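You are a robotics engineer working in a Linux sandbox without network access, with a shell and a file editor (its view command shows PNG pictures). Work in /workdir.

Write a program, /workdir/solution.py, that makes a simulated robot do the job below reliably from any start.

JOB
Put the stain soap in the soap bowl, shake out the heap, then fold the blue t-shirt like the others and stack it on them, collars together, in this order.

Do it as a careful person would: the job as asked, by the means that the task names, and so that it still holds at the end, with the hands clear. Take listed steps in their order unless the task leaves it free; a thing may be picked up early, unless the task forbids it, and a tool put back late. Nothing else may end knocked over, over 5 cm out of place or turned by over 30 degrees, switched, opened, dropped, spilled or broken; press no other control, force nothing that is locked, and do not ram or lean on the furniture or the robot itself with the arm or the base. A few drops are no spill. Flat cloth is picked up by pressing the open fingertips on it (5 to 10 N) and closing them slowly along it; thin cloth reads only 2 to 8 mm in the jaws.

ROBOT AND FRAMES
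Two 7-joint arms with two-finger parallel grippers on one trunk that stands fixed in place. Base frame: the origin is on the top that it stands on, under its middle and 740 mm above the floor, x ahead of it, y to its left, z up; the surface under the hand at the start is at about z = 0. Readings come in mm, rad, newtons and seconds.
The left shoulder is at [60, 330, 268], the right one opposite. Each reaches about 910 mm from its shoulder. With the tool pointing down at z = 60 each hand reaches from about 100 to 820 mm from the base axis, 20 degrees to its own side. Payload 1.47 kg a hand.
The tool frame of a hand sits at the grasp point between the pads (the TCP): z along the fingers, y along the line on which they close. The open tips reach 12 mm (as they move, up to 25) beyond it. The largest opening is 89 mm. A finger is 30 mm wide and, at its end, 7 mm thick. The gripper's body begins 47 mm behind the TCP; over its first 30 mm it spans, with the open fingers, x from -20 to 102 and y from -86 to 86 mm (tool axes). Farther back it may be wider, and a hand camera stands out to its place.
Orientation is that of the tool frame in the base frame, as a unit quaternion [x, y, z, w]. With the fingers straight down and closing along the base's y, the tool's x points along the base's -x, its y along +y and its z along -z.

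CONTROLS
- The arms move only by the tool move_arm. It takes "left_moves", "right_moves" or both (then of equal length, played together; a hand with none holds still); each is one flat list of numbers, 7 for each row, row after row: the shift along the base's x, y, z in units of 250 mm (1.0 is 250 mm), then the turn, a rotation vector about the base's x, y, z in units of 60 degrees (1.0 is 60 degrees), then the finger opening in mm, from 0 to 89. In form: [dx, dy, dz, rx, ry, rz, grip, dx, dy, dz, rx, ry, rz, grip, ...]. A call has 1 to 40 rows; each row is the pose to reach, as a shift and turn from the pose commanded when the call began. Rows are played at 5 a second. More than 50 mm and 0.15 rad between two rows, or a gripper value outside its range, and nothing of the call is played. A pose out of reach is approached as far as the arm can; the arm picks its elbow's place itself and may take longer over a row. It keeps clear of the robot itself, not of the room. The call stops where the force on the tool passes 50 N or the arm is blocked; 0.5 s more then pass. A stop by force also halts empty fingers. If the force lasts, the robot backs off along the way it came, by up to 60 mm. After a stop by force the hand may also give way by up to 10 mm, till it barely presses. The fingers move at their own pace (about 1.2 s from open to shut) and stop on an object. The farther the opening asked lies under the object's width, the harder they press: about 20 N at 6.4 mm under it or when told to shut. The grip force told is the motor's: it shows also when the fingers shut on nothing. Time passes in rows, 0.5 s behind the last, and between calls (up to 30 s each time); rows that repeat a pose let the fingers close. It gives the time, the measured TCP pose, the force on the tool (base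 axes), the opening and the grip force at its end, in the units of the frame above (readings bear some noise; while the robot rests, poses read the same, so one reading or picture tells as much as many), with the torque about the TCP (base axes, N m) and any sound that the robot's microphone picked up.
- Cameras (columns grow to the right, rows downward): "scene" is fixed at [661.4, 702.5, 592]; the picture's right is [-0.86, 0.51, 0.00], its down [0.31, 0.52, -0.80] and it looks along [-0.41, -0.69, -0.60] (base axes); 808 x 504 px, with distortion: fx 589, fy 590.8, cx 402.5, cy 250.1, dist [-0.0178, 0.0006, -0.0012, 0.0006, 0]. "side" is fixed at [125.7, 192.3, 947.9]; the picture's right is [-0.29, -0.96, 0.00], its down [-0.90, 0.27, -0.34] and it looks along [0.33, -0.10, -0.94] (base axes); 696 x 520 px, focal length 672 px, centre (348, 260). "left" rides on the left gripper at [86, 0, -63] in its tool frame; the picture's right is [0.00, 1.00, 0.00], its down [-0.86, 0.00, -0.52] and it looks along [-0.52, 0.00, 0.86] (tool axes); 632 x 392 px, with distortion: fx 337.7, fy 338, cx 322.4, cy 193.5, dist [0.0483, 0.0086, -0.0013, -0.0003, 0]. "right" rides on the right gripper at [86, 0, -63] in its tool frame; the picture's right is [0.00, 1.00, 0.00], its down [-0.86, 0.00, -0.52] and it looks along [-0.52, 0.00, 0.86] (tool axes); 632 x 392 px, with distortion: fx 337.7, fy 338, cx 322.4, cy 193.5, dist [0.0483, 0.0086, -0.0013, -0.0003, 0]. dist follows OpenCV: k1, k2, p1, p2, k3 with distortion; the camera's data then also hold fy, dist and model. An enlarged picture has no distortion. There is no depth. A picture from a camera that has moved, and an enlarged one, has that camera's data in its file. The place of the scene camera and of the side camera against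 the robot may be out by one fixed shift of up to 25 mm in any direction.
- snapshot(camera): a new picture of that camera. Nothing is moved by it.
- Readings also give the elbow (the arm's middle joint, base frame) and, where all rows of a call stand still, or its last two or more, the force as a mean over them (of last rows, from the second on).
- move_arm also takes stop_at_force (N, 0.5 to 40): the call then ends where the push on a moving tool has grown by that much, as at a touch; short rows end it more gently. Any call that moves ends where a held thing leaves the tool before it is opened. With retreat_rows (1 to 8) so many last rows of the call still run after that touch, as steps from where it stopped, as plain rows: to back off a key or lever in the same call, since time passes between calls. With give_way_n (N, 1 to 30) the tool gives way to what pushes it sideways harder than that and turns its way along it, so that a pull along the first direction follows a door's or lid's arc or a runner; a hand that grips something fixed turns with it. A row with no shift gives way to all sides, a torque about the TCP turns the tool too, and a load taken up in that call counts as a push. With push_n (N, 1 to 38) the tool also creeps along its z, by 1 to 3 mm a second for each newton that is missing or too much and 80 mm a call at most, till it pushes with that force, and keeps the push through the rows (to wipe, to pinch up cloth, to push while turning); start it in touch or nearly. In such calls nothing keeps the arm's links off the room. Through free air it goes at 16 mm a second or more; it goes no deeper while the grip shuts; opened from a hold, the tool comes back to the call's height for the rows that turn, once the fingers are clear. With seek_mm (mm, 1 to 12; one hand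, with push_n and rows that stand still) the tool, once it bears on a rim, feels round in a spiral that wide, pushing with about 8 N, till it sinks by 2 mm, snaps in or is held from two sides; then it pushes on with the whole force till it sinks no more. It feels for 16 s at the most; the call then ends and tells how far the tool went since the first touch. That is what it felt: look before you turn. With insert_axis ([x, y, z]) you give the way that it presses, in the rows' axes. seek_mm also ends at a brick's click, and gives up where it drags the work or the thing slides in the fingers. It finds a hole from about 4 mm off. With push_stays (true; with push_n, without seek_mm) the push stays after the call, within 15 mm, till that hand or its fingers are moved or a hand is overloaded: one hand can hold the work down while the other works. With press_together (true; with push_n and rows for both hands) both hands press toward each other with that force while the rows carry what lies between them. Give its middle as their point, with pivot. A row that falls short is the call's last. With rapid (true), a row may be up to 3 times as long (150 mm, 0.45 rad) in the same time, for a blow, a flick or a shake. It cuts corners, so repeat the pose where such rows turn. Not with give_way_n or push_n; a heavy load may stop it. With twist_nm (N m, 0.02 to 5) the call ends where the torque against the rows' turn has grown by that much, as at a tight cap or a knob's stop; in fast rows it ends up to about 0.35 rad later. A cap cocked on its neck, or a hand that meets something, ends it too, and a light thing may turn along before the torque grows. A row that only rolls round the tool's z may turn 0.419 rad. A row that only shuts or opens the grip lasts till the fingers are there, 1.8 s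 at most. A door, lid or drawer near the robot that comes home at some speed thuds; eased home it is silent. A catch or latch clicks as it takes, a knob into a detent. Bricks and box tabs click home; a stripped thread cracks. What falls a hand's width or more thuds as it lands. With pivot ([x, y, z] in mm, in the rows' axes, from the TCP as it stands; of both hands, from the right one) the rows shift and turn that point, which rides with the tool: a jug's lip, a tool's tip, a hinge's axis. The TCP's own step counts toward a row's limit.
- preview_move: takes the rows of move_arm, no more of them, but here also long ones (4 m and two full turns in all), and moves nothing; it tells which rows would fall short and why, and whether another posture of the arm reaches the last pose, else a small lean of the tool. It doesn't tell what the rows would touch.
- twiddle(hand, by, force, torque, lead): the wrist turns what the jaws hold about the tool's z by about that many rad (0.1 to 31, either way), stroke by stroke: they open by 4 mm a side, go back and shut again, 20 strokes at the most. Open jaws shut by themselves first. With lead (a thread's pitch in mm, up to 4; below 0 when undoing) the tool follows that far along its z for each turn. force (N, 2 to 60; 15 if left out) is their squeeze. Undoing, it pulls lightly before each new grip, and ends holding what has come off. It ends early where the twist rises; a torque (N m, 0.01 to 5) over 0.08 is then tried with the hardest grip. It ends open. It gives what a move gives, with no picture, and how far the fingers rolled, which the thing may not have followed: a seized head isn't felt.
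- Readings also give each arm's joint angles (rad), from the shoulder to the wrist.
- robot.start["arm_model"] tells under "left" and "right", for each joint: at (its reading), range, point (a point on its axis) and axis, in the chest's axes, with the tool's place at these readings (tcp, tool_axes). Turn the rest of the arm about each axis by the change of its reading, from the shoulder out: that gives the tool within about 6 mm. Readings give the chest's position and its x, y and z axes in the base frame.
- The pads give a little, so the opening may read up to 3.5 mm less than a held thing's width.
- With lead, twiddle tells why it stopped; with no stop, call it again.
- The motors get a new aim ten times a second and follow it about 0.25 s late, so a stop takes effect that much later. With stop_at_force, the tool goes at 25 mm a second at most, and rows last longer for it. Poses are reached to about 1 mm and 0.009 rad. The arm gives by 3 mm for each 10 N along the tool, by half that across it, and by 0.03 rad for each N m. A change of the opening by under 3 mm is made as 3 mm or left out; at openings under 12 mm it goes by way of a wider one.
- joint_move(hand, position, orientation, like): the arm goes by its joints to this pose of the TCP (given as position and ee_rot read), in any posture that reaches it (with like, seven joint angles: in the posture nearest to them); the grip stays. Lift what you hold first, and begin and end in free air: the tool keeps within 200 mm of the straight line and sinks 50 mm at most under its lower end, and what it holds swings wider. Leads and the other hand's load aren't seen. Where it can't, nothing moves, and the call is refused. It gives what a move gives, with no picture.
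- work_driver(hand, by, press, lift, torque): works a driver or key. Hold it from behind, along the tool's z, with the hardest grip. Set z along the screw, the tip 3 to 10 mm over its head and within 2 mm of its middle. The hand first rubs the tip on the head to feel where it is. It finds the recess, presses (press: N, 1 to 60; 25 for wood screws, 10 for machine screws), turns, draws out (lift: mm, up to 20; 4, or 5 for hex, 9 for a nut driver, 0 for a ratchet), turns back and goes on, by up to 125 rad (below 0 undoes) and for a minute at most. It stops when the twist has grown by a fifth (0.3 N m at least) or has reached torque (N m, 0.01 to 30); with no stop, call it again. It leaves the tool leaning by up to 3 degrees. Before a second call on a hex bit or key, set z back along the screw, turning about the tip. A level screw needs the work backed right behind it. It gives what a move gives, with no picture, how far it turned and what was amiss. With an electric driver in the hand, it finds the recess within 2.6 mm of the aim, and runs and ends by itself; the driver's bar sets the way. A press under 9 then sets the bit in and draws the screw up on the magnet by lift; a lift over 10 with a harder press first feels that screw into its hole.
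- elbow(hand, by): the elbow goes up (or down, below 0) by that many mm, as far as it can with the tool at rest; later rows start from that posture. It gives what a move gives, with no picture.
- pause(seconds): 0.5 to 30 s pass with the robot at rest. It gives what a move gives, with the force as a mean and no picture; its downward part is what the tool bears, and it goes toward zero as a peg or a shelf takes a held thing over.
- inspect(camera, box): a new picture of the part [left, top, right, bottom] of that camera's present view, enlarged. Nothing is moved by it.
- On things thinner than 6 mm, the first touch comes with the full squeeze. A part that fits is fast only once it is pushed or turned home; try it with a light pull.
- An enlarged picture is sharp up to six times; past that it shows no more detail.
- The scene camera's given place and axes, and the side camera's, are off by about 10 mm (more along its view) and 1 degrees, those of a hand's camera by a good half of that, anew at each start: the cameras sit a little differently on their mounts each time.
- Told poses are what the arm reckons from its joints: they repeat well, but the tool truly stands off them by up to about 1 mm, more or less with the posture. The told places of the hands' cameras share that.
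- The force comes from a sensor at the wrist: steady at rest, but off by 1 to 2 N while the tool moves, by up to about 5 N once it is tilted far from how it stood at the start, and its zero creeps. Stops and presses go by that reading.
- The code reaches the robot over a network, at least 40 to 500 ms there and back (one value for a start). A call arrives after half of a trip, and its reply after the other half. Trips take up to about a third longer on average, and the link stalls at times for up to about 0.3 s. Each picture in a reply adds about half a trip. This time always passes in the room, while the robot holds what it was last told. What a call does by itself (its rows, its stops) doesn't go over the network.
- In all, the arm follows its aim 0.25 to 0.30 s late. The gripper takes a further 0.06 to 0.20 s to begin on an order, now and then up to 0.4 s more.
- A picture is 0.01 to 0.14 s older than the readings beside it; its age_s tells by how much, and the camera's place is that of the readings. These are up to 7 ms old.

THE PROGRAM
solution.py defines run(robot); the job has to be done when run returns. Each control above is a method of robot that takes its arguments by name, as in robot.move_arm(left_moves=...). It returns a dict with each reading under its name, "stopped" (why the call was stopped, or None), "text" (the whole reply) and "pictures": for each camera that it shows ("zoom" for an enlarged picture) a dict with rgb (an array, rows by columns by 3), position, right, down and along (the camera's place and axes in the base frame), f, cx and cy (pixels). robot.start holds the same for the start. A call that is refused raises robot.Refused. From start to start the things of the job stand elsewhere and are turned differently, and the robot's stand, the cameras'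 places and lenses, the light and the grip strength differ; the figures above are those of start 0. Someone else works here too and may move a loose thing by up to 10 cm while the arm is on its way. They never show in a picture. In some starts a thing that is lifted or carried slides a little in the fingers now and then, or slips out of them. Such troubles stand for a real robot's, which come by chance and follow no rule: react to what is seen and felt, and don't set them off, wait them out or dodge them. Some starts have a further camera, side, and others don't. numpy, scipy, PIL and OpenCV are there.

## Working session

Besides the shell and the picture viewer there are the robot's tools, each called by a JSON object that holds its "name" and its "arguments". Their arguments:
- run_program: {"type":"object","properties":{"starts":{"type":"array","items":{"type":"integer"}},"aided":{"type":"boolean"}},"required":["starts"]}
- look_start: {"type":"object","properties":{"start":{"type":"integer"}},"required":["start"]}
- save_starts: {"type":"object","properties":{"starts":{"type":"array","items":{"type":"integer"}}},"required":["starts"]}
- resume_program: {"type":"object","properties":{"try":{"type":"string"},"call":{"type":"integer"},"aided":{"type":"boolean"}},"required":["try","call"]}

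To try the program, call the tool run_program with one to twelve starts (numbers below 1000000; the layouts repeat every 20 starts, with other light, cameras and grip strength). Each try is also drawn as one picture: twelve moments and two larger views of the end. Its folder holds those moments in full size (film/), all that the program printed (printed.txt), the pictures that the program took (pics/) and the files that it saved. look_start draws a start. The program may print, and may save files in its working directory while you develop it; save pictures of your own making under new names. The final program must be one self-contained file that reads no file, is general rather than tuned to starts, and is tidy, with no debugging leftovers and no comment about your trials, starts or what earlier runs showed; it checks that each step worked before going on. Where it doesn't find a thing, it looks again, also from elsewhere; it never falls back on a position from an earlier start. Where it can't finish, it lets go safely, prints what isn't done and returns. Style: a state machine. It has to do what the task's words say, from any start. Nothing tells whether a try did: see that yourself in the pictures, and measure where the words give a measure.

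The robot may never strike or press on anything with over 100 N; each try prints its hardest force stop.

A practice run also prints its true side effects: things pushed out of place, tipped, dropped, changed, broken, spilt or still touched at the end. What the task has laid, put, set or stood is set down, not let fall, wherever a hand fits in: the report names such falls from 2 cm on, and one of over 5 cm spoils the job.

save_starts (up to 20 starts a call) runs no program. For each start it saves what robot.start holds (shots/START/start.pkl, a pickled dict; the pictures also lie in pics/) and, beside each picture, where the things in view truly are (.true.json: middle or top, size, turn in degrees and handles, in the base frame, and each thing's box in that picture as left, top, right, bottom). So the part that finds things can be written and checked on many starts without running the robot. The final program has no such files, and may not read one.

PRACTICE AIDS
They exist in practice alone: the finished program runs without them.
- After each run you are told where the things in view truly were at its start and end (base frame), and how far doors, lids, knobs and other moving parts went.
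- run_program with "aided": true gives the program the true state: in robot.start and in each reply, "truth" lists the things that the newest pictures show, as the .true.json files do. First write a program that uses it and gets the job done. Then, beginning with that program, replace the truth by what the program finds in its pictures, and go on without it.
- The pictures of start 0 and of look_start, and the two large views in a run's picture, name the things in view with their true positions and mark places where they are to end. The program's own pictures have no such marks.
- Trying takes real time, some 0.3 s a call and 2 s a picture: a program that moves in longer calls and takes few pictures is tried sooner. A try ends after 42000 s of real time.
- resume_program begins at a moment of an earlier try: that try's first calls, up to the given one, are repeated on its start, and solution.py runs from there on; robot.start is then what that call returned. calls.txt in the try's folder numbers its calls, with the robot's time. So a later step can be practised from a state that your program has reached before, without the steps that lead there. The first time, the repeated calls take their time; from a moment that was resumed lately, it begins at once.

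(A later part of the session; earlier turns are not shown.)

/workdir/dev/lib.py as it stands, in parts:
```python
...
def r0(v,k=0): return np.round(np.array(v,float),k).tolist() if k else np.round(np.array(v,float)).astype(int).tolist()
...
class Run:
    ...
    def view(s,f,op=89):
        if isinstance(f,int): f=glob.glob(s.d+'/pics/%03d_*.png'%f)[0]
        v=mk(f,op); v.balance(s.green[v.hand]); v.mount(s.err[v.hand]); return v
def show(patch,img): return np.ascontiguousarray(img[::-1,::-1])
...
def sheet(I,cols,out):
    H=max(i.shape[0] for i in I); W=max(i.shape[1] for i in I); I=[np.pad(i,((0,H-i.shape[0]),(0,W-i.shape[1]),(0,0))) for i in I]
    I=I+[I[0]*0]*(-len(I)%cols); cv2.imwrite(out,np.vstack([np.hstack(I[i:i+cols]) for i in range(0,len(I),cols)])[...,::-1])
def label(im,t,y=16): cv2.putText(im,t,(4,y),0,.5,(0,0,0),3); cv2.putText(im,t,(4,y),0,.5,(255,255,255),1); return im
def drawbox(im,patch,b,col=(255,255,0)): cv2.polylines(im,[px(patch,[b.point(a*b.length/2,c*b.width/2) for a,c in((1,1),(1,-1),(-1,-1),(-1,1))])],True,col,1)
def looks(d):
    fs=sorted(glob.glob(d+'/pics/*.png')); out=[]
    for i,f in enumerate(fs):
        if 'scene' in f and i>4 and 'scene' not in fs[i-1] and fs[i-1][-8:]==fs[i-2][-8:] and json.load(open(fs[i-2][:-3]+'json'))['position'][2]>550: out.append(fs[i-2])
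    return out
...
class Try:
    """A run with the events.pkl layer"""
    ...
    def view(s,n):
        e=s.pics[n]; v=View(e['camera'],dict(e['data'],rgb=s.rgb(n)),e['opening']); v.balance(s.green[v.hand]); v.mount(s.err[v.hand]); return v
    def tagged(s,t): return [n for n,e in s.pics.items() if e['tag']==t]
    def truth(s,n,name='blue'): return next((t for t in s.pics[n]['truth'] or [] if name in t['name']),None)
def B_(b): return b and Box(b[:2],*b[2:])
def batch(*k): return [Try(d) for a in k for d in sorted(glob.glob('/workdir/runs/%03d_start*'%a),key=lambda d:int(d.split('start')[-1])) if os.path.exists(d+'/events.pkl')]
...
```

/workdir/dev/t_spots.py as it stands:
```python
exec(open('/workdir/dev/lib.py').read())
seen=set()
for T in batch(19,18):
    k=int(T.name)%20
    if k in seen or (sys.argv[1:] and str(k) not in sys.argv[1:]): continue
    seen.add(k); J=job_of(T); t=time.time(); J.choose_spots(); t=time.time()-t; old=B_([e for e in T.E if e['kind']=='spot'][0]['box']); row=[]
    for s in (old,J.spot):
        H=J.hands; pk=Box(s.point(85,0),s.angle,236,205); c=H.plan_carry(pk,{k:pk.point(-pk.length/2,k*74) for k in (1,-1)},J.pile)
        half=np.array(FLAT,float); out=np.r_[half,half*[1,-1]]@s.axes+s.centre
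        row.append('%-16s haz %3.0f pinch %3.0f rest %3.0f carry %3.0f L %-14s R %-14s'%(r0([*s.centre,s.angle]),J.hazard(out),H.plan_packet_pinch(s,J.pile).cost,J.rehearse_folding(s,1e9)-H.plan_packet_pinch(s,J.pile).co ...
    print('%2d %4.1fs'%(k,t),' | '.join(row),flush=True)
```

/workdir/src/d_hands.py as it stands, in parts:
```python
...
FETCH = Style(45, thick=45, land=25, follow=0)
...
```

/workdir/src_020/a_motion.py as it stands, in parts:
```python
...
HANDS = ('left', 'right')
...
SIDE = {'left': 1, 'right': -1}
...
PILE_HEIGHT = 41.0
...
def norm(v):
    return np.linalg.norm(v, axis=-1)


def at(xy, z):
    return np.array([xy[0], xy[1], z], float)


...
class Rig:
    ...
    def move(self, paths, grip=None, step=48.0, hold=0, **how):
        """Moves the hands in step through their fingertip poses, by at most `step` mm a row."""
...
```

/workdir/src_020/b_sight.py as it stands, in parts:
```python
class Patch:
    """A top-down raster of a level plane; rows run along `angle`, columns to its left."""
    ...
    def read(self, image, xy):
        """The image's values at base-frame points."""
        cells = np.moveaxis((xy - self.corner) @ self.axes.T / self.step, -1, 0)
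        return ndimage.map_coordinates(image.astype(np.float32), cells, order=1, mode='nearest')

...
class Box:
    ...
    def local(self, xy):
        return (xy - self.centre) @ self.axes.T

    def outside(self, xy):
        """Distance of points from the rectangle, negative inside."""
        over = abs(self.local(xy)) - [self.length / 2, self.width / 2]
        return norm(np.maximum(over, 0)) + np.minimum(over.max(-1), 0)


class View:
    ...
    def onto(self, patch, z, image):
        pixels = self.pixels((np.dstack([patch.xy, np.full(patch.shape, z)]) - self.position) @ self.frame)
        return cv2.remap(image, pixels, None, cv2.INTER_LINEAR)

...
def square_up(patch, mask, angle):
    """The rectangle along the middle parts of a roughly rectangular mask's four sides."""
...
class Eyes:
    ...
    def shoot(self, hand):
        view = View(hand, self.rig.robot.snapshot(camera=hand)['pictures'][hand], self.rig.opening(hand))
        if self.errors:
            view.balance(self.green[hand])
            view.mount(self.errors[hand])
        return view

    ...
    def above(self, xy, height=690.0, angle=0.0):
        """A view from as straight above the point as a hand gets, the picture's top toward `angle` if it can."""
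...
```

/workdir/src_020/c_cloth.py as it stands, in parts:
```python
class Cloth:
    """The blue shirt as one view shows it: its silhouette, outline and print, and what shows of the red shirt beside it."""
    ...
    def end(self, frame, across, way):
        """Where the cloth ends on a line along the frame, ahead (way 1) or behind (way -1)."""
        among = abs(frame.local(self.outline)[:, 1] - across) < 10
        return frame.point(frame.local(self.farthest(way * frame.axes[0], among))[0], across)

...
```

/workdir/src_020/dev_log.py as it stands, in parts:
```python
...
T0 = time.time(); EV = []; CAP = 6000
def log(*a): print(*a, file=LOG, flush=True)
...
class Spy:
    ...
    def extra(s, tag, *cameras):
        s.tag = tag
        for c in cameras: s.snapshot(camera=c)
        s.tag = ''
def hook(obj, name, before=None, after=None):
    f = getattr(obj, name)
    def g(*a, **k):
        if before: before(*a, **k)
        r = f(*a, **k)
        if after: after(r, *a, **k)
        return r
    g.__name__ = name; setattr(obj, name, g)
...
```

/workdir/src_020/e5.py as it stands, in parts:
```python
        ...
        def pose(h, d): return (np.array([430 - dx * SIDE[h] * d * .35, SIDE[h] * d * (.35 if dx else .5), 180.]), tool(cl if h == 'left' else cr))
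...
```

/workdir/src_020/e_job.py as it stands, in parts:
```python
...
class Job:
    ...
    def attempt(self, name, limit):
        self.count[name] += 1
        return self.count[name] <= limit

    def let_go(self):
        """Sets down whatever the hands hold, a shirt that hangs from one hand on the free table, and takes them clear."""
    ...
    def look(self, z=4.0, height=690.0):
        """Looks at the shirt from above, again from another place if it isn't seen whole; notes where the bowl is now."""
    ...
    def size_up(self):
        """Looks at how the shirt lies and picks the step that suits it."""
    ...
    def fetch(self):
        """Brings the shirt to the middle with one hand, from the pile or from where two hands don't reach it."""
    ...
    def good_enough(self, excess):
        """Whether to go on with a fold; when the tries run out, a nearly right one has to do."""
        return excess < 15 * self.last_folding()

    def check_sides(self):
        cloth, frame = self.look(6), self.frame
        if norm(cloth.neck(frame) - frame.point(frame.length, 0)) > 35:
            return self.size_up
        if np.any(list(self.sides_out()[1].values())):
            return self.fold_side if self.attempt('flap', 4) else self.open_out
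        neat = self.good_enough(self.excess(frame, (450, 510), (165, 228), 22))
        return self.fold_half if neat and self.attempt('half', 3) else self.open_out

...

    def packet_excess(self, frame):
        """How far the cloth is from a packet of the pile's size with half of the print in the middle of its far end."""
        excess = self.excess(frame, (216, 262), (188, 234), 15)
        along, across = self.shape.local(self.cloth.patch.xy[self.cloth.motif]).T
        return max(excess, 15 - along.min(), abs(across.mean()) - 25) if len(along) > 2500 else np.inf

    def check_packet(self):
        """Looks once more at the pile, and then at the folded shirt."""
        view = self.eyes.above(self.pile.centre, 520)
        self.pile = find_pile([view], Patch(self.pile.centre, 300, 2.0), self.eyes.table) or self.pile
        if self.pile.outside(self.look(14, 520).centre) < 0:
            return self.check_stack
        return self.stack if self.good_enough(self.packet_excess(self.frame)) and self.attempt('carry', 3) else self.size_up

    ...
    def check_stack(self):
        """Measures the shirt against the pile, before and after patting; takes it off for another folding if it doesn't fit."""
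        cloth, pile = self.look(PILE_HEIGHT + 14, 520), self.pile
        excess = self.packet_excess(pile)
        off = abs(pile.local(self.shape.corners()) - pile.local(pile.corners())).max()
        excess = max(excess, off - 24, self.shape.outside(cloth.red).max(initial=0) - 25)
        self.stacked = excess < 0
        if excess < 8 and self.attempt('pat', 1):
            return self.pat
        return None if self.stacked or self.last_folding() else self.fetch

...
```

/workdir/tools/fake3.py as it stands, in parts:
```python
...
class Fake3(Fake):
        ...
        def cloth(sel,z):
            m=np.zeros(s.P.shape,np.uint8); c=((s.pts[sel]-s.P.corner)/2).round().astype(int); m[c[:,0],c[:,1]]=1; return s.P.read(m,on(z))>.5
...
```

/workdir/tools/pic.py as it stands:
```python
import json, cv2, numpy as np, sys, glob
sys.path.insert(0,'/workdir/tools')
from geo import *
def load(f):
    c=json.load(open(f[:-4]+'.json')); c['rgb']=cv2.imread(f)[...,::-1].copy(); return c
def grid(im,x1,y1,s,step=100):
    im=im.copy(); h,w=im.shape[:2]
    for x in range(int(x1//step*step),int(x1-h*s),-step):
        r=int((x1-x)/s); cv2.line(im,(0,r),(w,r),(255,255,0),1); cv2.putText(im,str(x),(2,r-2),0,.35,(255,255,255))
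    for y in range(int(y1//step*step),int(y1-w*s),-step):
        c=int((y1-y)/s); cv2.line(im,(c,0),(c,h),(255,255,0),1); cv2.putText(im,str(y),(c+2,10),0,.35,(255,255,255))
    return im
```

View /workdir/view/a.png

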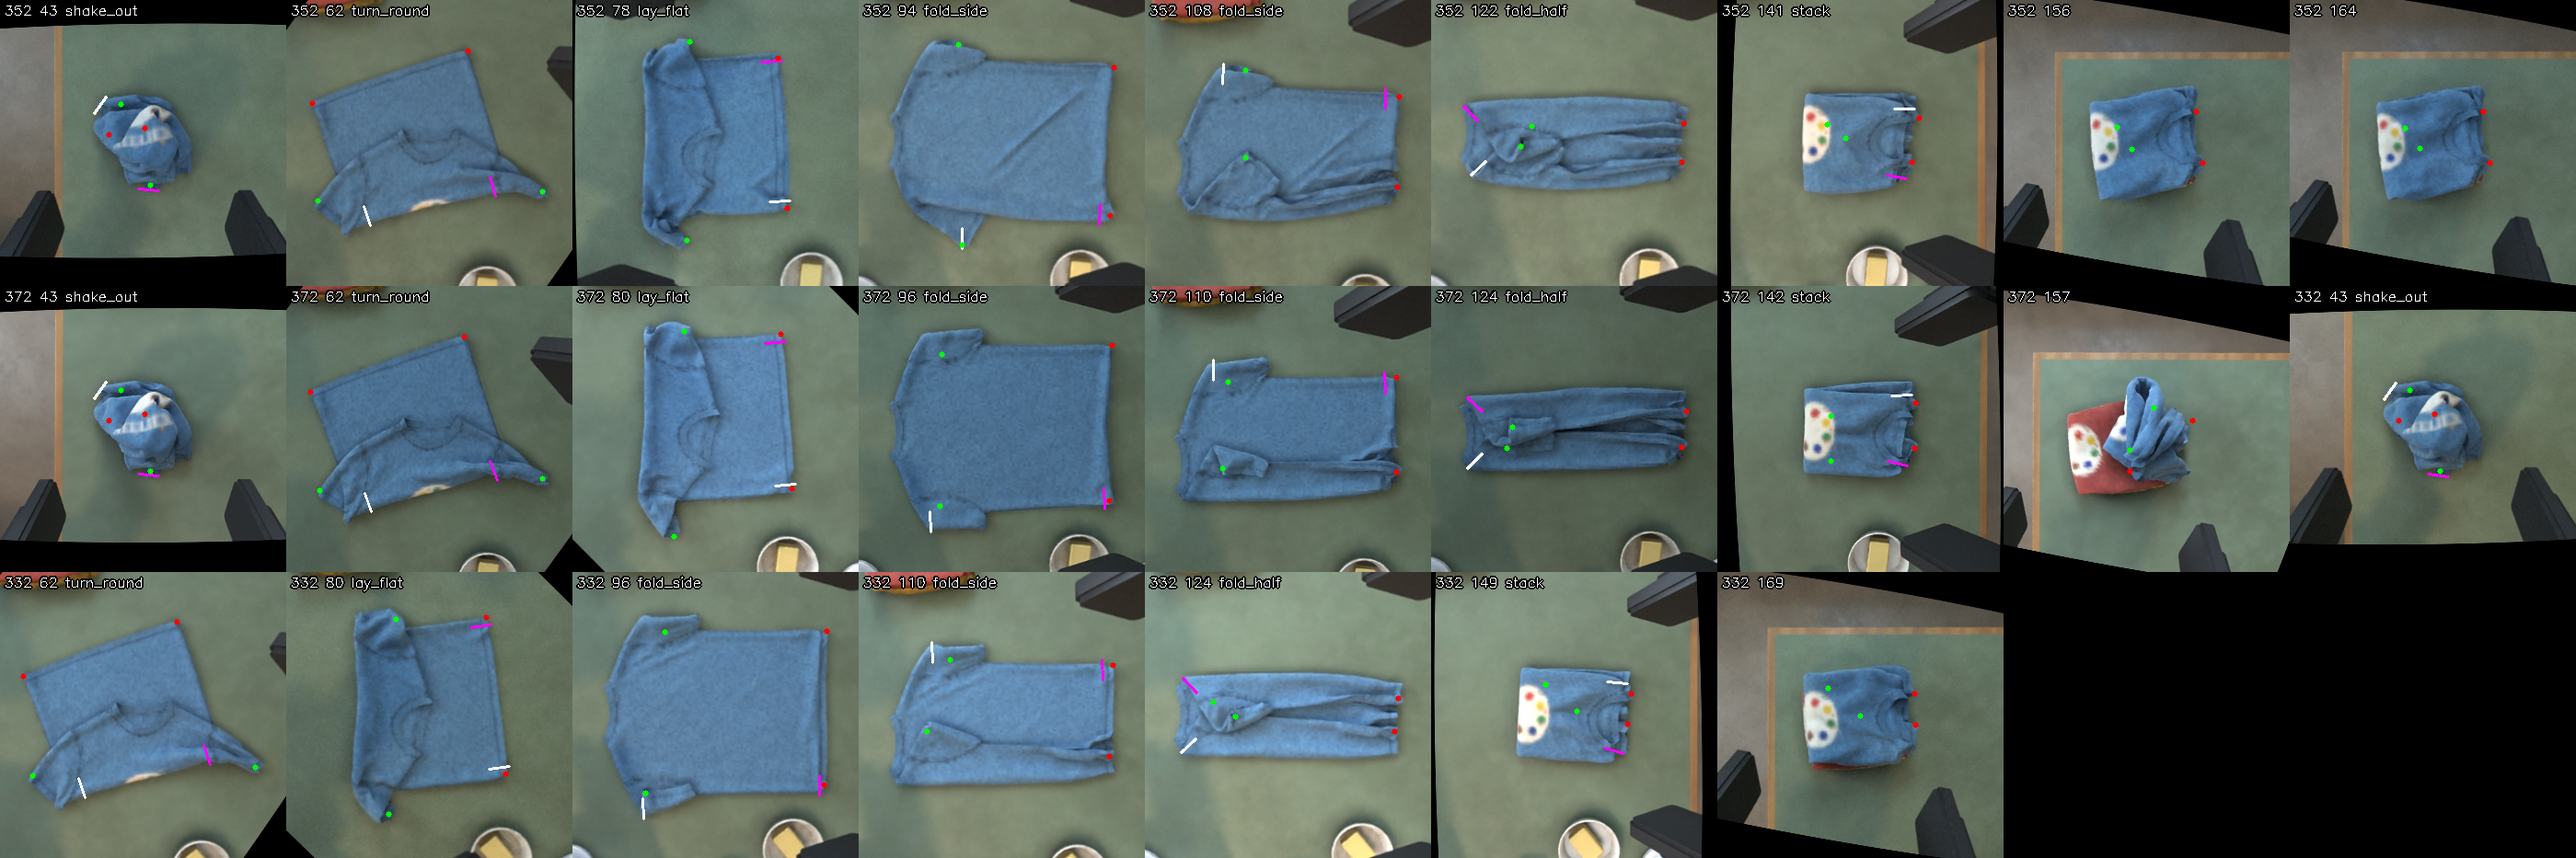

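```bash
cd /workdir && grep -n "HALF_WIDTH =" src_01*/e_job.py; python - <<'E'
exec(open('/workdir/dev/lib.py').read())
T=Try('345'); n=T.tagged('end')[-1]; print(T.truth(n)); 
for k in T.pics:
    r=T.truth(k,'red')
    if r: print(r); break
for T in batch(19,20):
    if not T.tagged('end'): continue
    n=T.tagged('end')[-2]; t=T.truth(n); m=[e for e in T.E if e['kind']=='measure'][-1]; pile=B_(m['pile']); b=B_(m['shape'])
    c=Cloth(T.view(T.looks[-1]['n']),T.table,55); al,ac=b.local(c.patch.xy[c.motif]).T
    L=pile.local(c.outline); fill=(b.outside(c.points)<0).sum()/(b.length*b.width)
    print(T.name,'size',t and r0(t.get('size',0)),'mine %dx%d'%(b.length,b.width),'full %dx%d'%tuple(np.ptp(b.local(c.outline),axis=0)),'fill %.3f'%fill,'print area %d depth %d off %d'%(len(al),b.length/2-np.percentile(al,1),ac.mean()),'neck',t and r0(pile.local(np.array(t['neck'][:2]))),t and r0(t['neck'][2]),'hem',t and r0(pile.local(np.array(t['own_corners'])[:2,:2])))
E
```

```text
src_011/e_job.py:8:HALF_WIDTH = 104.0
src_013/e_job.py:8:HALF_WIDTH = 104.0
src_015/e_job.py:8:HALF_WIDTH = 102.0
src_017/e_job.py:6:HALF_WIDTH = 97.0
src_018/e_job.py:6:HALF_WIDTH = 97.0
src_019/e_job.py:6:HALF_WIDTH = 94.0                                   # of the shirt with its sides folded in
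{'name': 'blue painting t-shirt', 'centre': [498.0, -529.0, 53.0], 'corners': [[414.0, -659.0, 49.0], [632.0, -589.0, 56.0], [549.0, -388.0, 52.0], [364.0, -465.0, 62.0]], 'top_z': 74.0, 'own_corners': [[393.0, -600.0, 61.0], [374.0, -532.0, 51.0], [494.0, -510.0, 54.0], [541.0, -545.0, 49.0]], 'lies_open': 0.29, 'neck': [389.0, -575.0, 54.0]}
{'name': 'folded red t-shirt', 'centre': [491.0, -531.0, 31.0], 'size': [215.0, 244.0, 21.0], 'yaw': 114.0, 'tilt': 0, 'foot_top_z': [21.0, 41.0]}
321 size 0 mine 226x218 full 238x222 fill 0.966 print area 6922 depth 74 off -1 neck [-108, 8] 53 hem [[-107, -11], [-104, 44]]
322 size 0 mine 229x204 full 241x212 fill 0.954 print area 6306 depth 70 off 5 neck [-96, 10] 63 hem [[-116, -18], [-122, 34]]
323 size 0 mine 220x217 full 234x225 fill 0.966 print area 5973 depth 70 off 4 neck [-106, 14] 47 hem [[-108, -43], [-91, 25]]
324 size 0 mine 226x221 full 237x228 fill 0.962 print area 6345 depth 72 off 0 neck [-108, 8] 57 hem [[-104, -37], [-111, 21]]
326 size 0 mine 227x214 full 239x223 fill 0.966 print area 6400 depth 73 off 0 neck [-106, -2] 54 hem [[-105, -24], [-110, 33]]
329 size 0 mine 221x214 full 234x217 fill 0.965 print area 5730 depth 61 off 1 neck [-103, 11] 61 hem [[-108, -30], [-118, 26]]
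331 size 0 mine 224x216 full 238x235 fill 0.930 print area 5528 depth 65 off 7 neck [-99, -13] 74 hem [[-115, -8], [-112, 60]]
332 size 0 mine 237x210 full 245x217 fill 0.945 print area 6555 depth 69 off 2 neck [-96, 17] 59 hem [[-132, -38], [-125, 29]]
333 size 0 mine 229x220 full 241x232 fill 0.956 print area 5849 depth 66 off 1 neck [-102, -3] 60 hem [[-121, -42], [-110, 23]]
334 size 0 mine 230x213 full 239x220 fill 0.965 print area 6327 depth 70 off -1 neck [-106, -3] 57 hem [[-111, -10], [-105, 42]]
337 size 0 mine 230x215 full 245x222 fill 0.955 print area 7161 depth 78 off -7 neck [-108, -11] 55 hem [[-115, -28], [-105, 35]]
339 size 0 mine 230x210 full 239x214 fill 0.970 print area 6325 depth 71 off -8 neck [-107, -1] 52 hem [[-111, -26], [-103, 31]]
341 size 0 mine 228x226 full 238x232 fill 0.944 print area 6194 depth 72 off -19 neck [-110, -27] 57 hem [[-108, -45], [-100, 36]]
342 size 0 mine 236x202 full 250x206 fill 0.959 print area 5941 depth 66 off 0 neck [-98, 22] 60 hem [[-114, -26], [-130, 40]]
343 size 0 mine 230x204 full 244x213 fill 0.964 print area 6171 depth 70 off -3 neck [-101, 13] 47 hem [[-110, -49], [-100, 37]]
345 size 0 mine 231x229 full 243x239 fill 0.954 print area 5675 depth 68 off -8 neck [-111, -3] 54 hem [[-117, -27], [-108, 43]]
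347 size 0 mine 235x222 full 245x228 fill 0.959 print area 6141 depth 71 off -9 neck [-114, -8] 55 hem [[-113, -15], [-116, 32]]
348 size 0 mine 234x220 full 242x227 fill 0.954 print area 6364 depth 71 off -2 neck [-107, -6] 63 hem [[-116, -17], [-122, 35]]
350 size 0 mine 230x218 full 236x223 fill 0.969 print area 6137 depth 69 off 4 neck [-104, 16] 59 hem [[-121, -74], [-114, 24]]
355 size 0 mine 227x220 full 243x234 fill 0.933 print area 4259 depth 54 off 11 neck [-97, -23] 73 hem [[-112, -15], [-123, 73]]
356 size 0 mine 234x219 full 242x225 fill 0.960 print area 6747 depth 74 off 1 neck [-107, 5] 53 hem [[-117, -24], [-111, 33]]
362 size 0 mine 225x211 full 240x216 fill 0.943 print area 6080 depth 69 off -6 neck [-100, -2] 59 hem [[-113, -39], [-130, 26]]
```

```bash
cd /workdir && cat src/b_sight.py
```

```text
class Patch:
    """A top-down raster of a level plane; rows run along `angle`, columns to its left."""

    def __init__(self, centre, half, step, angle=0.0):
        self.step, self.axes = step, np.array([unit(angle), unit(angle + 90)])
        half = np.broadcast_to(half, 2)
        self.shape = tuple(int(2 * h / step) + 1 for h in half)
        self.corner = np.array(centre[:2], float) - half @ self.axes
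        self.xy = self.world(np.moveaxis(np.indices(self.shape), 0, -1))

    def world(self, cells):
        return self.corner + self.step * np.asarray(cells, float) @ self.axes

    def read(self, image, xy):
        """The image's values at base-frame points."""
        cells = np.moveaxis((xy - self.corner) @ self.axes.T / self.step, -1, 0)
        return ndimage.map_coordinates(image.astype(np.float32), cells, order=1, mode='nearest')

    def disc(self, radius):
        size = 2 * int(round(radius / self.step)) + 1
        return cv2.getStructuringElement(cv2.MORPH_ELLIPSE, (size, size))

    def morph(self, mask, operation, radius):
        return cv2.morphologyEx(mask.astype(np.uint8), operation, self.disc(radius)) > 0

    def depth(self, mask):
        """Distance from the mask's border in mm: positive inside, negative outside."""
        inner, outer = (cv2.distanceTransform(m.astype(np.uint8), cv2.DIST_L2, 0) for m in (mask, ~mask))
        return np.where(mask, inner - .5, .5 - outer) * self.step

    def blobs(self, mask, least):
        """The connected parts of the mask with at least that area, largest first."""
        count, labels, stats, _ = cv2.connectedComponentsWithStats(mask.astype(np.uint8))
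        areas = stats[:, cv2.CC_STAT_AREA] * self.step ** 2
        return [labels == k for k in sorted(range(1, count), key=lambda k: -areas[k]) if areas[k] >= least]

    def area(self, mask):
        return mask.sum() * self.step ** 2

    def outline(self, mask):
        contours = cv2.findContours(mask.astype(np.uint8), cv2.RETR_EXTERNAL, cv2.CHAIN_APPROX_NONE)[0]
        return self.world(max(contours, key=len)[:, 0, ::-1])

    def hull(self, mask):
        filled = np.zeros(self.shape, np.uint8)
        return cv2.fillConvexPoly(filled, cv2.convexHull(cv2.findNonZero(mask.astype(np.uint8))), 1) > 0


class Box:
    """A rectangle on the table: its length lies along the heading `angle`."""

    def __init__(self, centre, angle, length, width):
        self.centre, self.angle, self.length, self.width = np.array(centre, float), angle, length, width
        self.axes = np.array([unit(angle), unit(angle + 90)])

    @classmethod
    def around(cls, points):
        centre, (a, b), angle = cv2.minAreaRect(points.astype(np.float32))
        return cls(centre, angle, a, b) if a > b else cls(centre, angle + 90, b, a)

    def point(self, along, across):
        return self.centre + np.array([along, across]) @ self.axes

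    def corners(self):
        return np.array([self.point(a * self.length / 2, b * self.width / 2) for a in (1, -1) for b in (1, -1)])

    def local(self, xy):
        return (xy - self.centre) @ self.axes.T

    def outside(self, xy):
        """Distance of points from the rectangle, negative inside."""
        over = abs(self.local(xy)) - [self.length / 2, self.width / 2]
        return norm(np.maximum(over, 0)) + np.minimum(over.max(-1), 0)


class View:
    """A picture of a hand camera. Its colours are read as log ratios against the table's green."""

    def __init__(self, hand, picture, opening):
        self.hand, self.rgb = hand, np.ascontiguousarray(picture['rgb'])
        self.lens = np.array([[picture['f'], 0, picture['cx']], [0, picture.get('fy', picture['f']), picture['cy']], [0, 0, 1]])
        self.dist = np.array(picture.get('dist', [0] * 5), float)
        self.told = np.array([picture[k] for k in ('right', 'down', 'along')]).T, np.array(picture['position'])
        self.frame, self.position = self.told
        red, green, blue = np.moveaxis(np.log(cv2.GaussianBlur(self.rgb.astype(np.float32), (0, 0), .7) + 6), -1, 0)
        self.tones = np.dstack([green, red - green, blue - green])
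        self.clear = np.ones(self.rgb.shape[:2], np.uint8)
        for side in (1, -1):
            finger = np.array([(x, side * y, z) for z, thick, wide in ((33 - opening / 7, 12, 10), (-35, 25, 22))
                               for x in (-wide, wide) for y in (opening / 2 - 4, opening / 2 + thick)]) - [86, 0, -63]
            pixels = self.pixels(finger @ np.array([[0, 1, 0], [-.86, 0, -.52], [-.52, 0, .86]]).T)
            cv2.fillConvexPoly(self.clear, cv2.convexHull(pixels.astype(np.int32)), 0)

    def pixels(self, local):
        depth = np.maximum(local[..., 2], 1e-3)
        x, y = np.clip(local[..., 0] / depth, -3, 3), np.clip(local[..., 1] / depth, -3, 3)
        k1, k2, p1, p2, k3 = self.dist
        r2 = np.minimum(x * x + y * y, 1.5)
        gain = 1 + k1 * r2 + k2 * r2 ** 2 + k3 * r2 ** 3
        bent = np.stack([x * gain + 2 * p1 * x * y + p2 * (r2 + 2 * x * x), y * gain + p1 * (r2 + 2 * y * y) + 2 * p2 * x * y], -1)
        return (bent * np.diag(self.lens)[:2] + self.lens[:2, 2]).astype(np.float32)

    def rays(self, pixels):
        flat = cv2.undistortPoints(np.array(pixels, float).reshape(-1, 1, 2), self.lens, self.dist)[:, 0]
        rays = np.c_[flat, np.ones(len(flat))]
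        return rays / norm(rays)[:, None]

    def mount(self, error):
        """Corrects the told camera pose by a turn and a shift in the camera's own axes."""
        frame, position = self.told
        self.frame, self.position = frame @ Rot.from_rotvec(error[:3]).as_matrix(), position + frame @ error[3:]

    def onto(self, patch, z, image):
        pixels = self.pixels((np.dstack([patch.xy, np.full(patch.shape, z)]) - self.position) @ self.frame)
        return cv2.remap(image, pixels, None, cv2.INTER_LINEAR)

    def table_tones(self):
        patch = Patch((380, 0), (260, 380), 8)
        tones = self.onto(patch, 0, self.tones)[self.onto(patch, 0, self.clear) > 0]
        return tones[(tones[:, 1] < .12) & (tones[:, 1] > -.24) & (tones[:, 2] < -.04) & (tones[:, 2] > -.42)]

    def balance(self, green):
        """Takes the camera's cast and this picture's exposure out of the tones."""
        tones = self.table_tones()
        level = tones[norm(tones[:, 1:] - green[1:]) < .06, 0]
        self.tones = self.tones - np.float32([np.median(level) if len(level) > 40 else green[0], *green[1:]])

    def colours(self, patch, z):
        """Masks of the colours of the job's things on the plane at height z."""
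        seen = self.onto(patch, z, self.clear) > 0
        light, red, blue = np.moveaxis(self.onto(patch, z, self.tones), -1, 0)
        masks = dict(green=(np.hypot(red + .02, blue - .02) < .11) & (abs(light) < .6),
                     blue=(blue - .6 * red > .25) & (red < .04) & (blue > .12),
                     red=(red > .45) & (blue > -.14),
                     yellow=(light > .15) & (blue - .5 * red < -.17) & (red < .33),
                     white=(light > .27) & (blue > .02) & (red > -.08) & (red < .3), seen=seen)
        return {name: mask & seen for name, mask in masks.items()}


def mount_errors(views):
    """How each hand camera sits on its mount, from features that several pictures share."""
    sift, features, matches = cv2.SIFT_create(1500, contrastThreshold=.004), [], []
    for view in views:
        keys, looks = sift.detectAndCompute(cv2.cvtColor(view.rgb, cv2.COLOR_RGB2GRAY), view.clear)
        pixels = np.array([k.pt for k in keys])
        plain = cv2.erode((norm(view.tones[..., 1:]) < .13).astype(np.uint8), np.ones((9, 9)))
        features.append((view.rays(pixels), np.sqrt(looks / looks.sum(1, keepdims=True)), plain[tuple(pixels.T[::-1].astype(int))] > 0))
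    for i, j in itertools.combinations(range(len(views)), 2):
        alike = features[i][1] @ features[j][1].T
        best, (second, first) = alike.argmax(1), np.sort(alike, 1)[:, -2:].T
        for a in np.flatnonzero((1 - first < .7 * (1 - second)) & (alike.argmax(0)[best] == np.arange(len(best)))):
            matches.append([i, j, *features[i][0][a], *features[j][0][best[a]], features[i][2][a] & features[j][2][best[a]]])
    matches = np.array(matches).reshape(-1, 9)
    frames, positions = (np.array([view.told[k] for view in views]) for k in (0, 1))
    which, spread = [HANDS.index(view.hand) for view in views], np.repeat([.01, 5.0], 3)

    def meet(x):
        errors = (x.reshape(2, 6) * spread)[which]
        frame, position = frames @ Rot.from_rotvec(errors[:, :3]).as_matrix(), positions + (frames @ errors[:, 3:, None])[..., 0]
        i, j = matches[:, :2].T.astype(int)
        a, b = (frame[i] @ matches[:, 2:5, None])[..., 0], (frame[j] @ matches[:, 5:8, None])[..., 0]
        across, base = np.cross(a, b), position[j] - position[i]
        sine = np.maximum(norm(across), 1e-6)
        reach = (np.cross(base, b) * across).sum(1) / sine ** 2
        return (base * across).sum(1) / sine, position[i, 2] + reach * a[:, 2], sine

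    def misfit(x):
        miss, height, sine = meet(x)
        return np.r_[miss, (height * sine)[matches[:, 8] > 0], 1.5 * x]

    x = np.zeros(12)
    miss, height, sine = meet(x)
    matches = matches[(abs(miss) < 30) & (height > -60) & (height < 160) & (sine > .12)]
    for scale in (4, 1.5):
        x = least_squares(misfit, x, loss='cauchy', f_scale=scale).x
    return dict(zip(HANDS, x.reshape(2, 6) * spread))


def find_table(views):
    patch = Patch((500, 0), (900, 1300), 8)
    green = sum(patch.morph(view.colours(patch, 0)['green'], cv2.MORPH_OPEN, 16) for view in views) > 0
    table = Box.around(patch.outline(patch.blobs(green, 0)[0]))
    return Box(table.centre, table.angle, table.length + 20, table.width + 20)


def sightings(views, patch, z, colour, least, table):
    """Blobs of a colour on the table that a view shows whole, each with how steeply it is seen."""
    for view in views:
        colours = view.colours(patch, z)
        hidden = patch.morph(~colours['seen'], cv2.MORPH_DILATE, 6)
        for blob in patch.blobs(patch.morph(colours[colour], cv2.MORPH_OPEN, 4), least):
            centre = patch.xy[blob].mean(0)
            if table.outside(centre) < -20 and not (blob & hidden).any():
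                yield blob, colours, norm(centre - view.position[:2]) / view.position[2] + view.position[2] / 2000


def find_bowl(views, patch, table):
    """The centre of the round white rim, or None."""
    found = []
    for blob, _, slant in sightings(views, patch, BOWL_HEIGHT, 'white', 4000, table):
        centre, radius = cv2.minEnclosingCircle(patch.outline(blob).astype(np.float32))
        if abs(radius - BOWL_RADIUS) < 7 and patch.area(patch.hull(blob)) > .88 * np.pi * radius ** 2:
            found.append((slant, centre))
    return np.array(min(found)[1]) if found else None


def find_soap(views, patch, table):
    found = []
    for blob, _, slant in sightings(views, patch, SOAP[2] / 2, 'yellow', 900, table):
        box = Box.around(patch.outline(blob))
        if .6 * SOAP[0] < box.length < 1.5 * SOAP[0] and .8 * SOAP[2] < box.width < 1.6 * SOAP[1]:
            found.append((slant, box))
    return min(found, key=lambda f: f[0])[1] if found else None


def square_up(patch, mask, angle):
    """The rectangle along the middle parts of a roughly rectangular mask's four sides."""
    outline, centre = patch.outline(mask), patch.xy[mask].mean(0)
    for _ in range(3):
        axes = np.array([unit(angle), unit(angle + 90)])
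        local, half = (outline - centre) @ axes.T, 2 * abs((patch.xy[mask] - centre) @ axes.T).mean(0)
        sides, tilts = {}, []
        for k, sign in itertools.product((0, 1), (1, -1)):
            side = local[(sign * local[:, k] > 0) & (abs(local[:, 1 - k]) < .75 * half[1 - k])]
            if len(side) < 10:
                raise Trouble('the cloth has no four sides')
            sides[k, sign] = np.median(side[:, k]) + sign * patch.step / 2
            tilts.append((2 * k - 1) * np.degrees(np.arctan(np.polyfit(side[:, 1 - k], side[:, k], 1)[0])))
        centre = centre + np.array([sides[k, 1] + sides[k, -1] for k in (0, 1)]) / 2 @ axes
        angle += np.mean(tilts)
    return Box(centre, angle, *(sides[k, 1] - sides[k, -1] for k in (0, 1)))


def find_pile(views, patch, table):
    """The top shirt of the pile, its length heading from the collar to the end that shows the print."""
    found = []
    for blob, colours, slant in sightings(views, patch, PILE_HEIGHT - 6, 'red', 20000, table):
        shirt = patch.hull(blob)
        box, motif = Box.around(patch.outline(shirt)), colours['white'] & shirt
        if 150 < box.width and box.length < 300 and patch.area(motif) > 1000:
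            toward = heading(patch.xy[motif].mean(0) - box.centre)
            found.append((slant, square_up(patch, shirt, toward + wrap(box.angle - toward, 90))))
    return min(found, key=lambda f: f[0])[1] if found else None


class Eyes:
    """Takes pictures with the hand cameras, once these are calibrated on a round of views."""
    ROUND = (((380, 330, 560), 0, 31), ((400, 20, 560), -70, 31), ((480, 330, 420), 55, 31), ((480, 200, 480), 0, 58))

    def __init__(self, rig):
        self.rig, self.green, self.errors, self.table = rig, None, None, None

    def shoot(self, hand):
        view = View(hand, self.rig.robot.snapshot(camera=hand)['pictures'][hand], self.rig.opening(hand))
        if self.errors:
            view.balance(self.green[hand])
            view.mount(self.errors[hand])
        return view

    def look_round(self, offset=0.0):
        """Views of the whole table from both hands; the first round also calibrates the cameras."""
        views = [] if self.errors else [self.shoot(hand) for hand in HANDS]
        self.rig.rest()
        for hand in HANDS:
            if self.rig.grip[hand] < 85:
                self.rig.set_grip([hand], 89)
            for (x, y, z), camera, lean in self.ROUND:
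                self.rig.travel({hand: ((at((x - offset, y * SIDE[hand]), z), tool(camera * SIDE[hand], lean)), None)})
                views.append(self.shoot(hand))
            self.rig.rest([hand])
        if not self.errors:
            self.green = {h: np.median(np.concatenate([v.table_tones() for v in views if v.hand == h]), 0) for h in HANDS}
            for view in views:
                view.balance(self.green[view.hand])
            self.errors = mount_errors(views)
            for view in views:
                view.mount(self.errors[view.hand])
            self.table = find_table(views)
        return views

    def above(self, xy, height=690.0, angle=0.0):
        """A view from as straight above the point as a hand gets, the picture's top toward `angle` if it can."""
        def options(hand, _):
            out, found = xy - self.rig.arms[hand].base, []
            for back, lower, turn in itertools.product((0, 100, 200, 300), (0, 70), (0, 30, -30, 60, -60, 90, -90)):
                if back and turn:
                    continue
                pose = tool(heading(out) if back else angle + turn, 31 + np.degrees(np.arctan2(back, height - lower)))
                camera = at(xy - back * out / norm(out), height - lower)
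                found.append(Option([(camera - pose.apply([86, 0, -63 - TIP]), pose)],
                                    back / 15 + lower / 20 + abs(turn) / 20 + norm(out) / 150))
            return found

        plan = self.rig.assign([xy], options)
        self.rig.approach(plan, 89)
        return self.shoot(plan.hands[0])
```

```bash
cd /workdir && cat > dev/fills.py <<'E'
exec(open('/workdir/dev/lib.py').read())
rows=[]
for T in batch(*map(int,sys.argv[1:])):
    for m in [e for e in T.E if e['kind']=='measure' and e['state']!='check_sides']:
        l=[l for l in T.looks if l['n']<=m['n']][-1]; v=T.view(l['n']); c=Cloth(v,T.table,l['z']); b=square_up(c.patch,c.mask,m['shape'][2])
        fill=(b.outside(c.points)<0).sum()/(b.length*b.width); q=Patch(b.centre,(140,135),1.4,b.angle); im=show(q,v.onto(q,l['z'],v.rgb)); drawbox(im,q,b)
        rows.append((m['state'],fill,T.name,label(im,'%s %s %.3f'%(T.name,m['state'][6:7],fill))))
rows.sort(key=lambda r:r[:2]); I=[]
for st in ('check_packet','check_stack'):
    R=[r for r in rows if r[0]==st]; print(st,' '.join('%s:%.3f'%(r[2],r[1]) for r in R)); I+=[r[3] for r in R[:16]]
sheet(I,8,'/workdir/view/a.png')
E
python dev/fills.py 18 19 20
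```

```text
check_packet 355:0.940 331:0.941 355:0.947 324:0.951 341:0.951 334:0.951 352:0.954 342:0.955 339:0.957 372:0.957 329:0.959 347:0.959 312:0.960 301:0.963 341:0.963 345:0.964 323:0.965 308:0.965 350:0.965 305:0.966 300:0.966 302:0.967 307:0.967 334:0.968 322:0.968 348:0.970 329:0.970 324:0.971 323:0.971 303:0.971 356:0.972 318:0.972 362:0.972 333:0.973 315:0.973 300:0.973 310:0.973 332:0.973 326:0.974 343:0.974 321:0.974 339:0.978 303:0.979 337:0.981 302:0.982 316:0.985
check_stack 372:0.908 303:0.917 331:0.929 355:0.934 355:0.941 362:0.943 341:0.944 332:0.945 341:0.945 352:0.946 302:0.947 302:0.948 352:0.949 345:0.954 348:0.954 322:0.954 362:0.955 337:0.955 312:0.955 333:0.956 303:0.958 342:0.959 308:0.959 347:0.959 342:0.959 356:0.960 307:0.960 347:0.961 324:0.962 348:0.962 345:0.964 305:0.965 343:0.965 334:0.965 329:0.965 326:0.965 300:0.966 323:0.966 321:0.966 318:0.966 310:0.967 356:0.967 315:0.968 343:0.968 350:0.969 339:0.970 301:0.970 350:0.971 316:0.971
```

View /workdir/view/a.png

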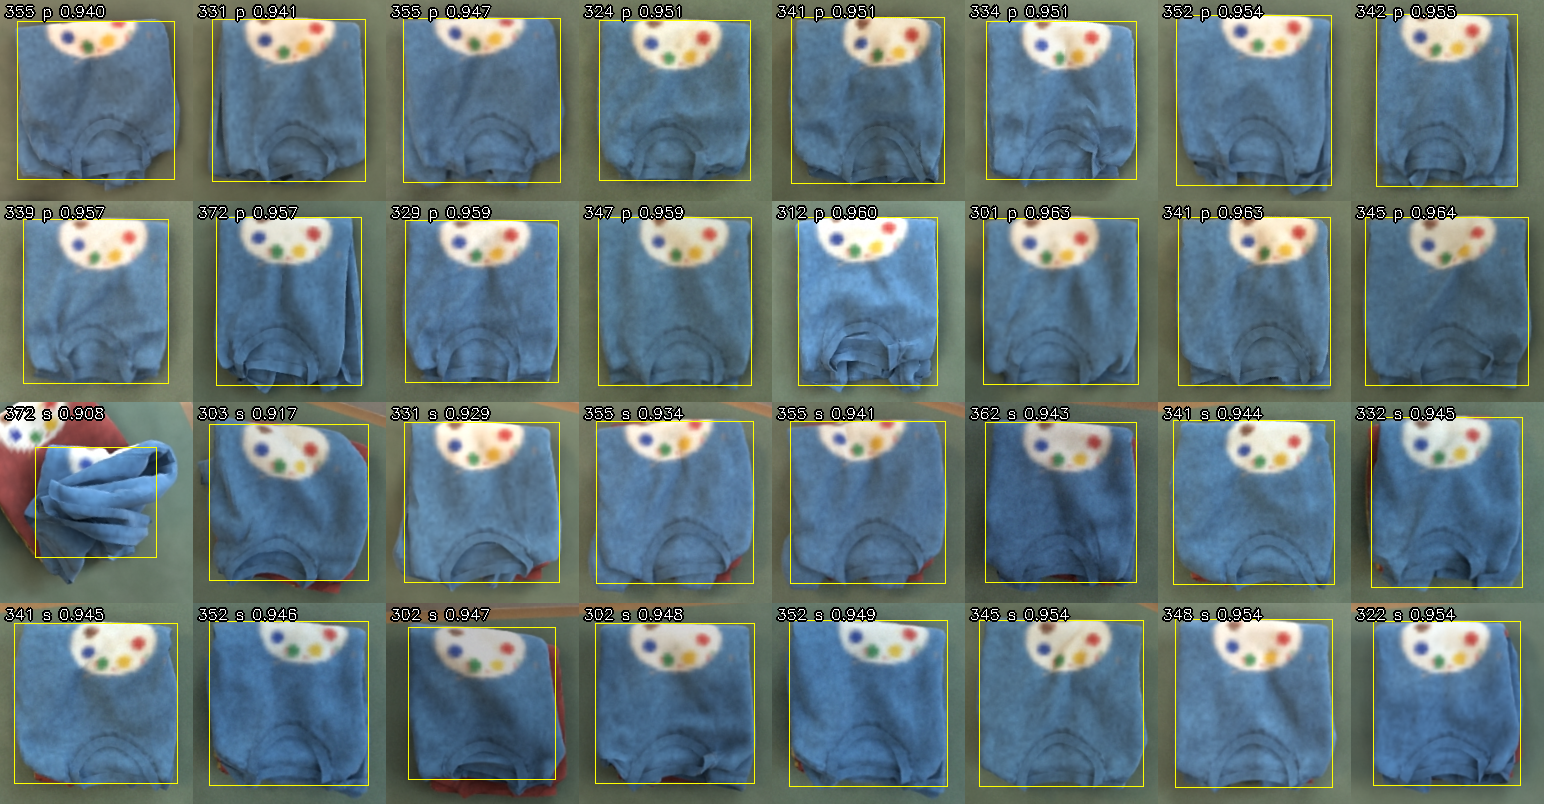

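```bash
cd /workdir && python - <<'E'
p='src/e_job.py'; s=open(p).read()
s=s.replace("HALF_WIDTH = 94.0 ","HALF_WIDTH = 91.0 ")
s=s.replace("(450, 510), (165, 228), 22)","(450, 510), (158, 222), 22)")
old=s[s.index("    def packet_excess"):s.index("    def check_packet")]
new='''    def packet_excess(self, frame, filled):
        """How far the cloth is from a packet of the pile's size that fills this share of its box, with half of the print
        in the middle of its far end."""
        excess, box = self.excess(frame, (216, 262), (184, 230), 15), self.shape
        along, across = box.local(self.cloth.patch.xy[self.cloth.motif]).T
        lacking = filled - (box.outside(self.cloth.points) < 0).sum() / (box.length * box.width)
        return max(excess, 1000 * lacking, 15 - along.min(), abs(across.mean()) - 22) if len(along) > 2500 else np.inf

'''
s=s.replace(old,new)
s=s.replace("""        return self.stack if self.good_enough(self.packet_excess(self.frame)) and self.attempt('carry', 3) else self.size_up""",
"""        neat = self.good_enough(self.packet_excess(self.frame, .948))
        return self.stack if neat and self.attempt('carry', 3) else self.size_up""")
s=s.replace("excess = self.packet_excess(pile)\n","excess = self.packet_excess(pile, .935)\n")
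open(p,'w').write(s)
E
cat > src/v021.py <<'E'
def vary(J, R):
    global CAP
    CAP = 9500
    rig = J.rig
    def pair(tag, xy, height):
        R.tag = tag
        try:
            hand = J.eyes.above(xy, height).hand; base = at(rig.arms[hand].base, 0); p, t = rig.pose[hand]
            spin = Rot.from_rotvec([0, 0, SIDE[hand] * .24 * height / max(norm((p - base)[:2]), 300)])
            rig.move({hand: [(base + spin.apply(p - base), spin * t)]}); J.eyes.shoot(hand); rig.move({hand: [(p, t)]})
        except Trouble as e: log('pair trouble', e)
        R.tag = ''
    hook(J, 'packet_excess', after=lambda r, *a: log('PACKET excess %.0f fill %.3f' % (r, (J.shape.outside(J.cloth.points) < 0).sum() / J.shape.length / J.shape.width)))
    hook(J.hands, 'release', lambda *a: R.state == 'stack' and R.extra('held', *HANDS), lambda *a: R.state == 'stack' and R.extra('freed', 'scene', *HANDS))
    def last(r):
        if r is not None: return
        pair('end', J.pile.centre, 380)
        if time.time() - T0 > CAP: return
        try:
            J.look(PILE_HEIGHT + 14, 520); r = J.fetch(); log('FORCED FETCH ->', r and r.__name__)
            R.tag = 'pile'; J.eyes.above(J.pile.centre, 520); R.tag = ''
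            log('then', J.size_up().__name__)
        except Trouble as e: log('fetch trouble', e); J.let_go()
    hook(J, 'check_stack', after=last)
E
tools/build.sh v021 && (timeout 280 python dev/t_sol.py 12 2>&1 | grep -v "^  " | tail -22 | cut -c1-200) ; python dev/t_spots.py 2>&1 | tail -22 | cut -c1-160
```

```text
1603 ../solution.py
let_go
STATE check_packet n 135 t 298.8 real 51 11:18:49
MEASURE check_packet [416.8, -89.9, 89.2, 240.5, 196.8] out 5 excess -10 pile [835.3, 187.3, 98.0, 232.3, 207.4] rel [-216, 453]
PACKET excess -10 fill 0.990
STATE stack n 142 t 312.4 real 52 11:18:50
take cost 70.5 {'left': ([489, -186, 1], -8, 6, '->', [919, 126, 81], [5, 4, -7, 5, -28, -12, -23, -43, -2], 12), 'right': ([341, -183, 3], 168, 15, '->', [772, 107, 80], [9, -13, -10, 36, -52, -23, 5
STATE check_stack n 157 t 338.0 real 62 11:19:00
MEASURE check_stack [836.8, 178.5, 98.1, 243.4, 197.9] out 5 excess -10 pile [835.3, 187.3, 98.0, 232.3, 207.4] rel [-9, 0]
PACKET excess -10 fill 0.989
STATE pat n 162 t 350.8 real 63 11:19:01
pat cost 18.8 ['left'] [8]
STATE check_stack n 167 t 372.6 real 64 11:19:01
MEASURE check_stack [836.8, 178.5, 98.2, 243.5, 197.5] out 5 excess -10 pile [835.3, 187.3, 98.0, 232.3, 207.4] rel [-9, 0]
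PACKET excess -10 fill 0.990
STATE fetch n 177 t 387.4 real 65 11:19:03
take cost 37.1 {'left': ([779, 98, 45], -18, 20, '->', [418, -46, 27], [], '')}
FORCED FETCH -> survey
STATE size_up n 187 t 408.8 real 66 11:19:04
then open_out
let_go
END 421.6 real 67
FAKE END 12 [-197, 345] [204, 189]
Still running in the background as job /tmp/bash_jobs.1000/1041ccf40cc7 (pid 14731).
```

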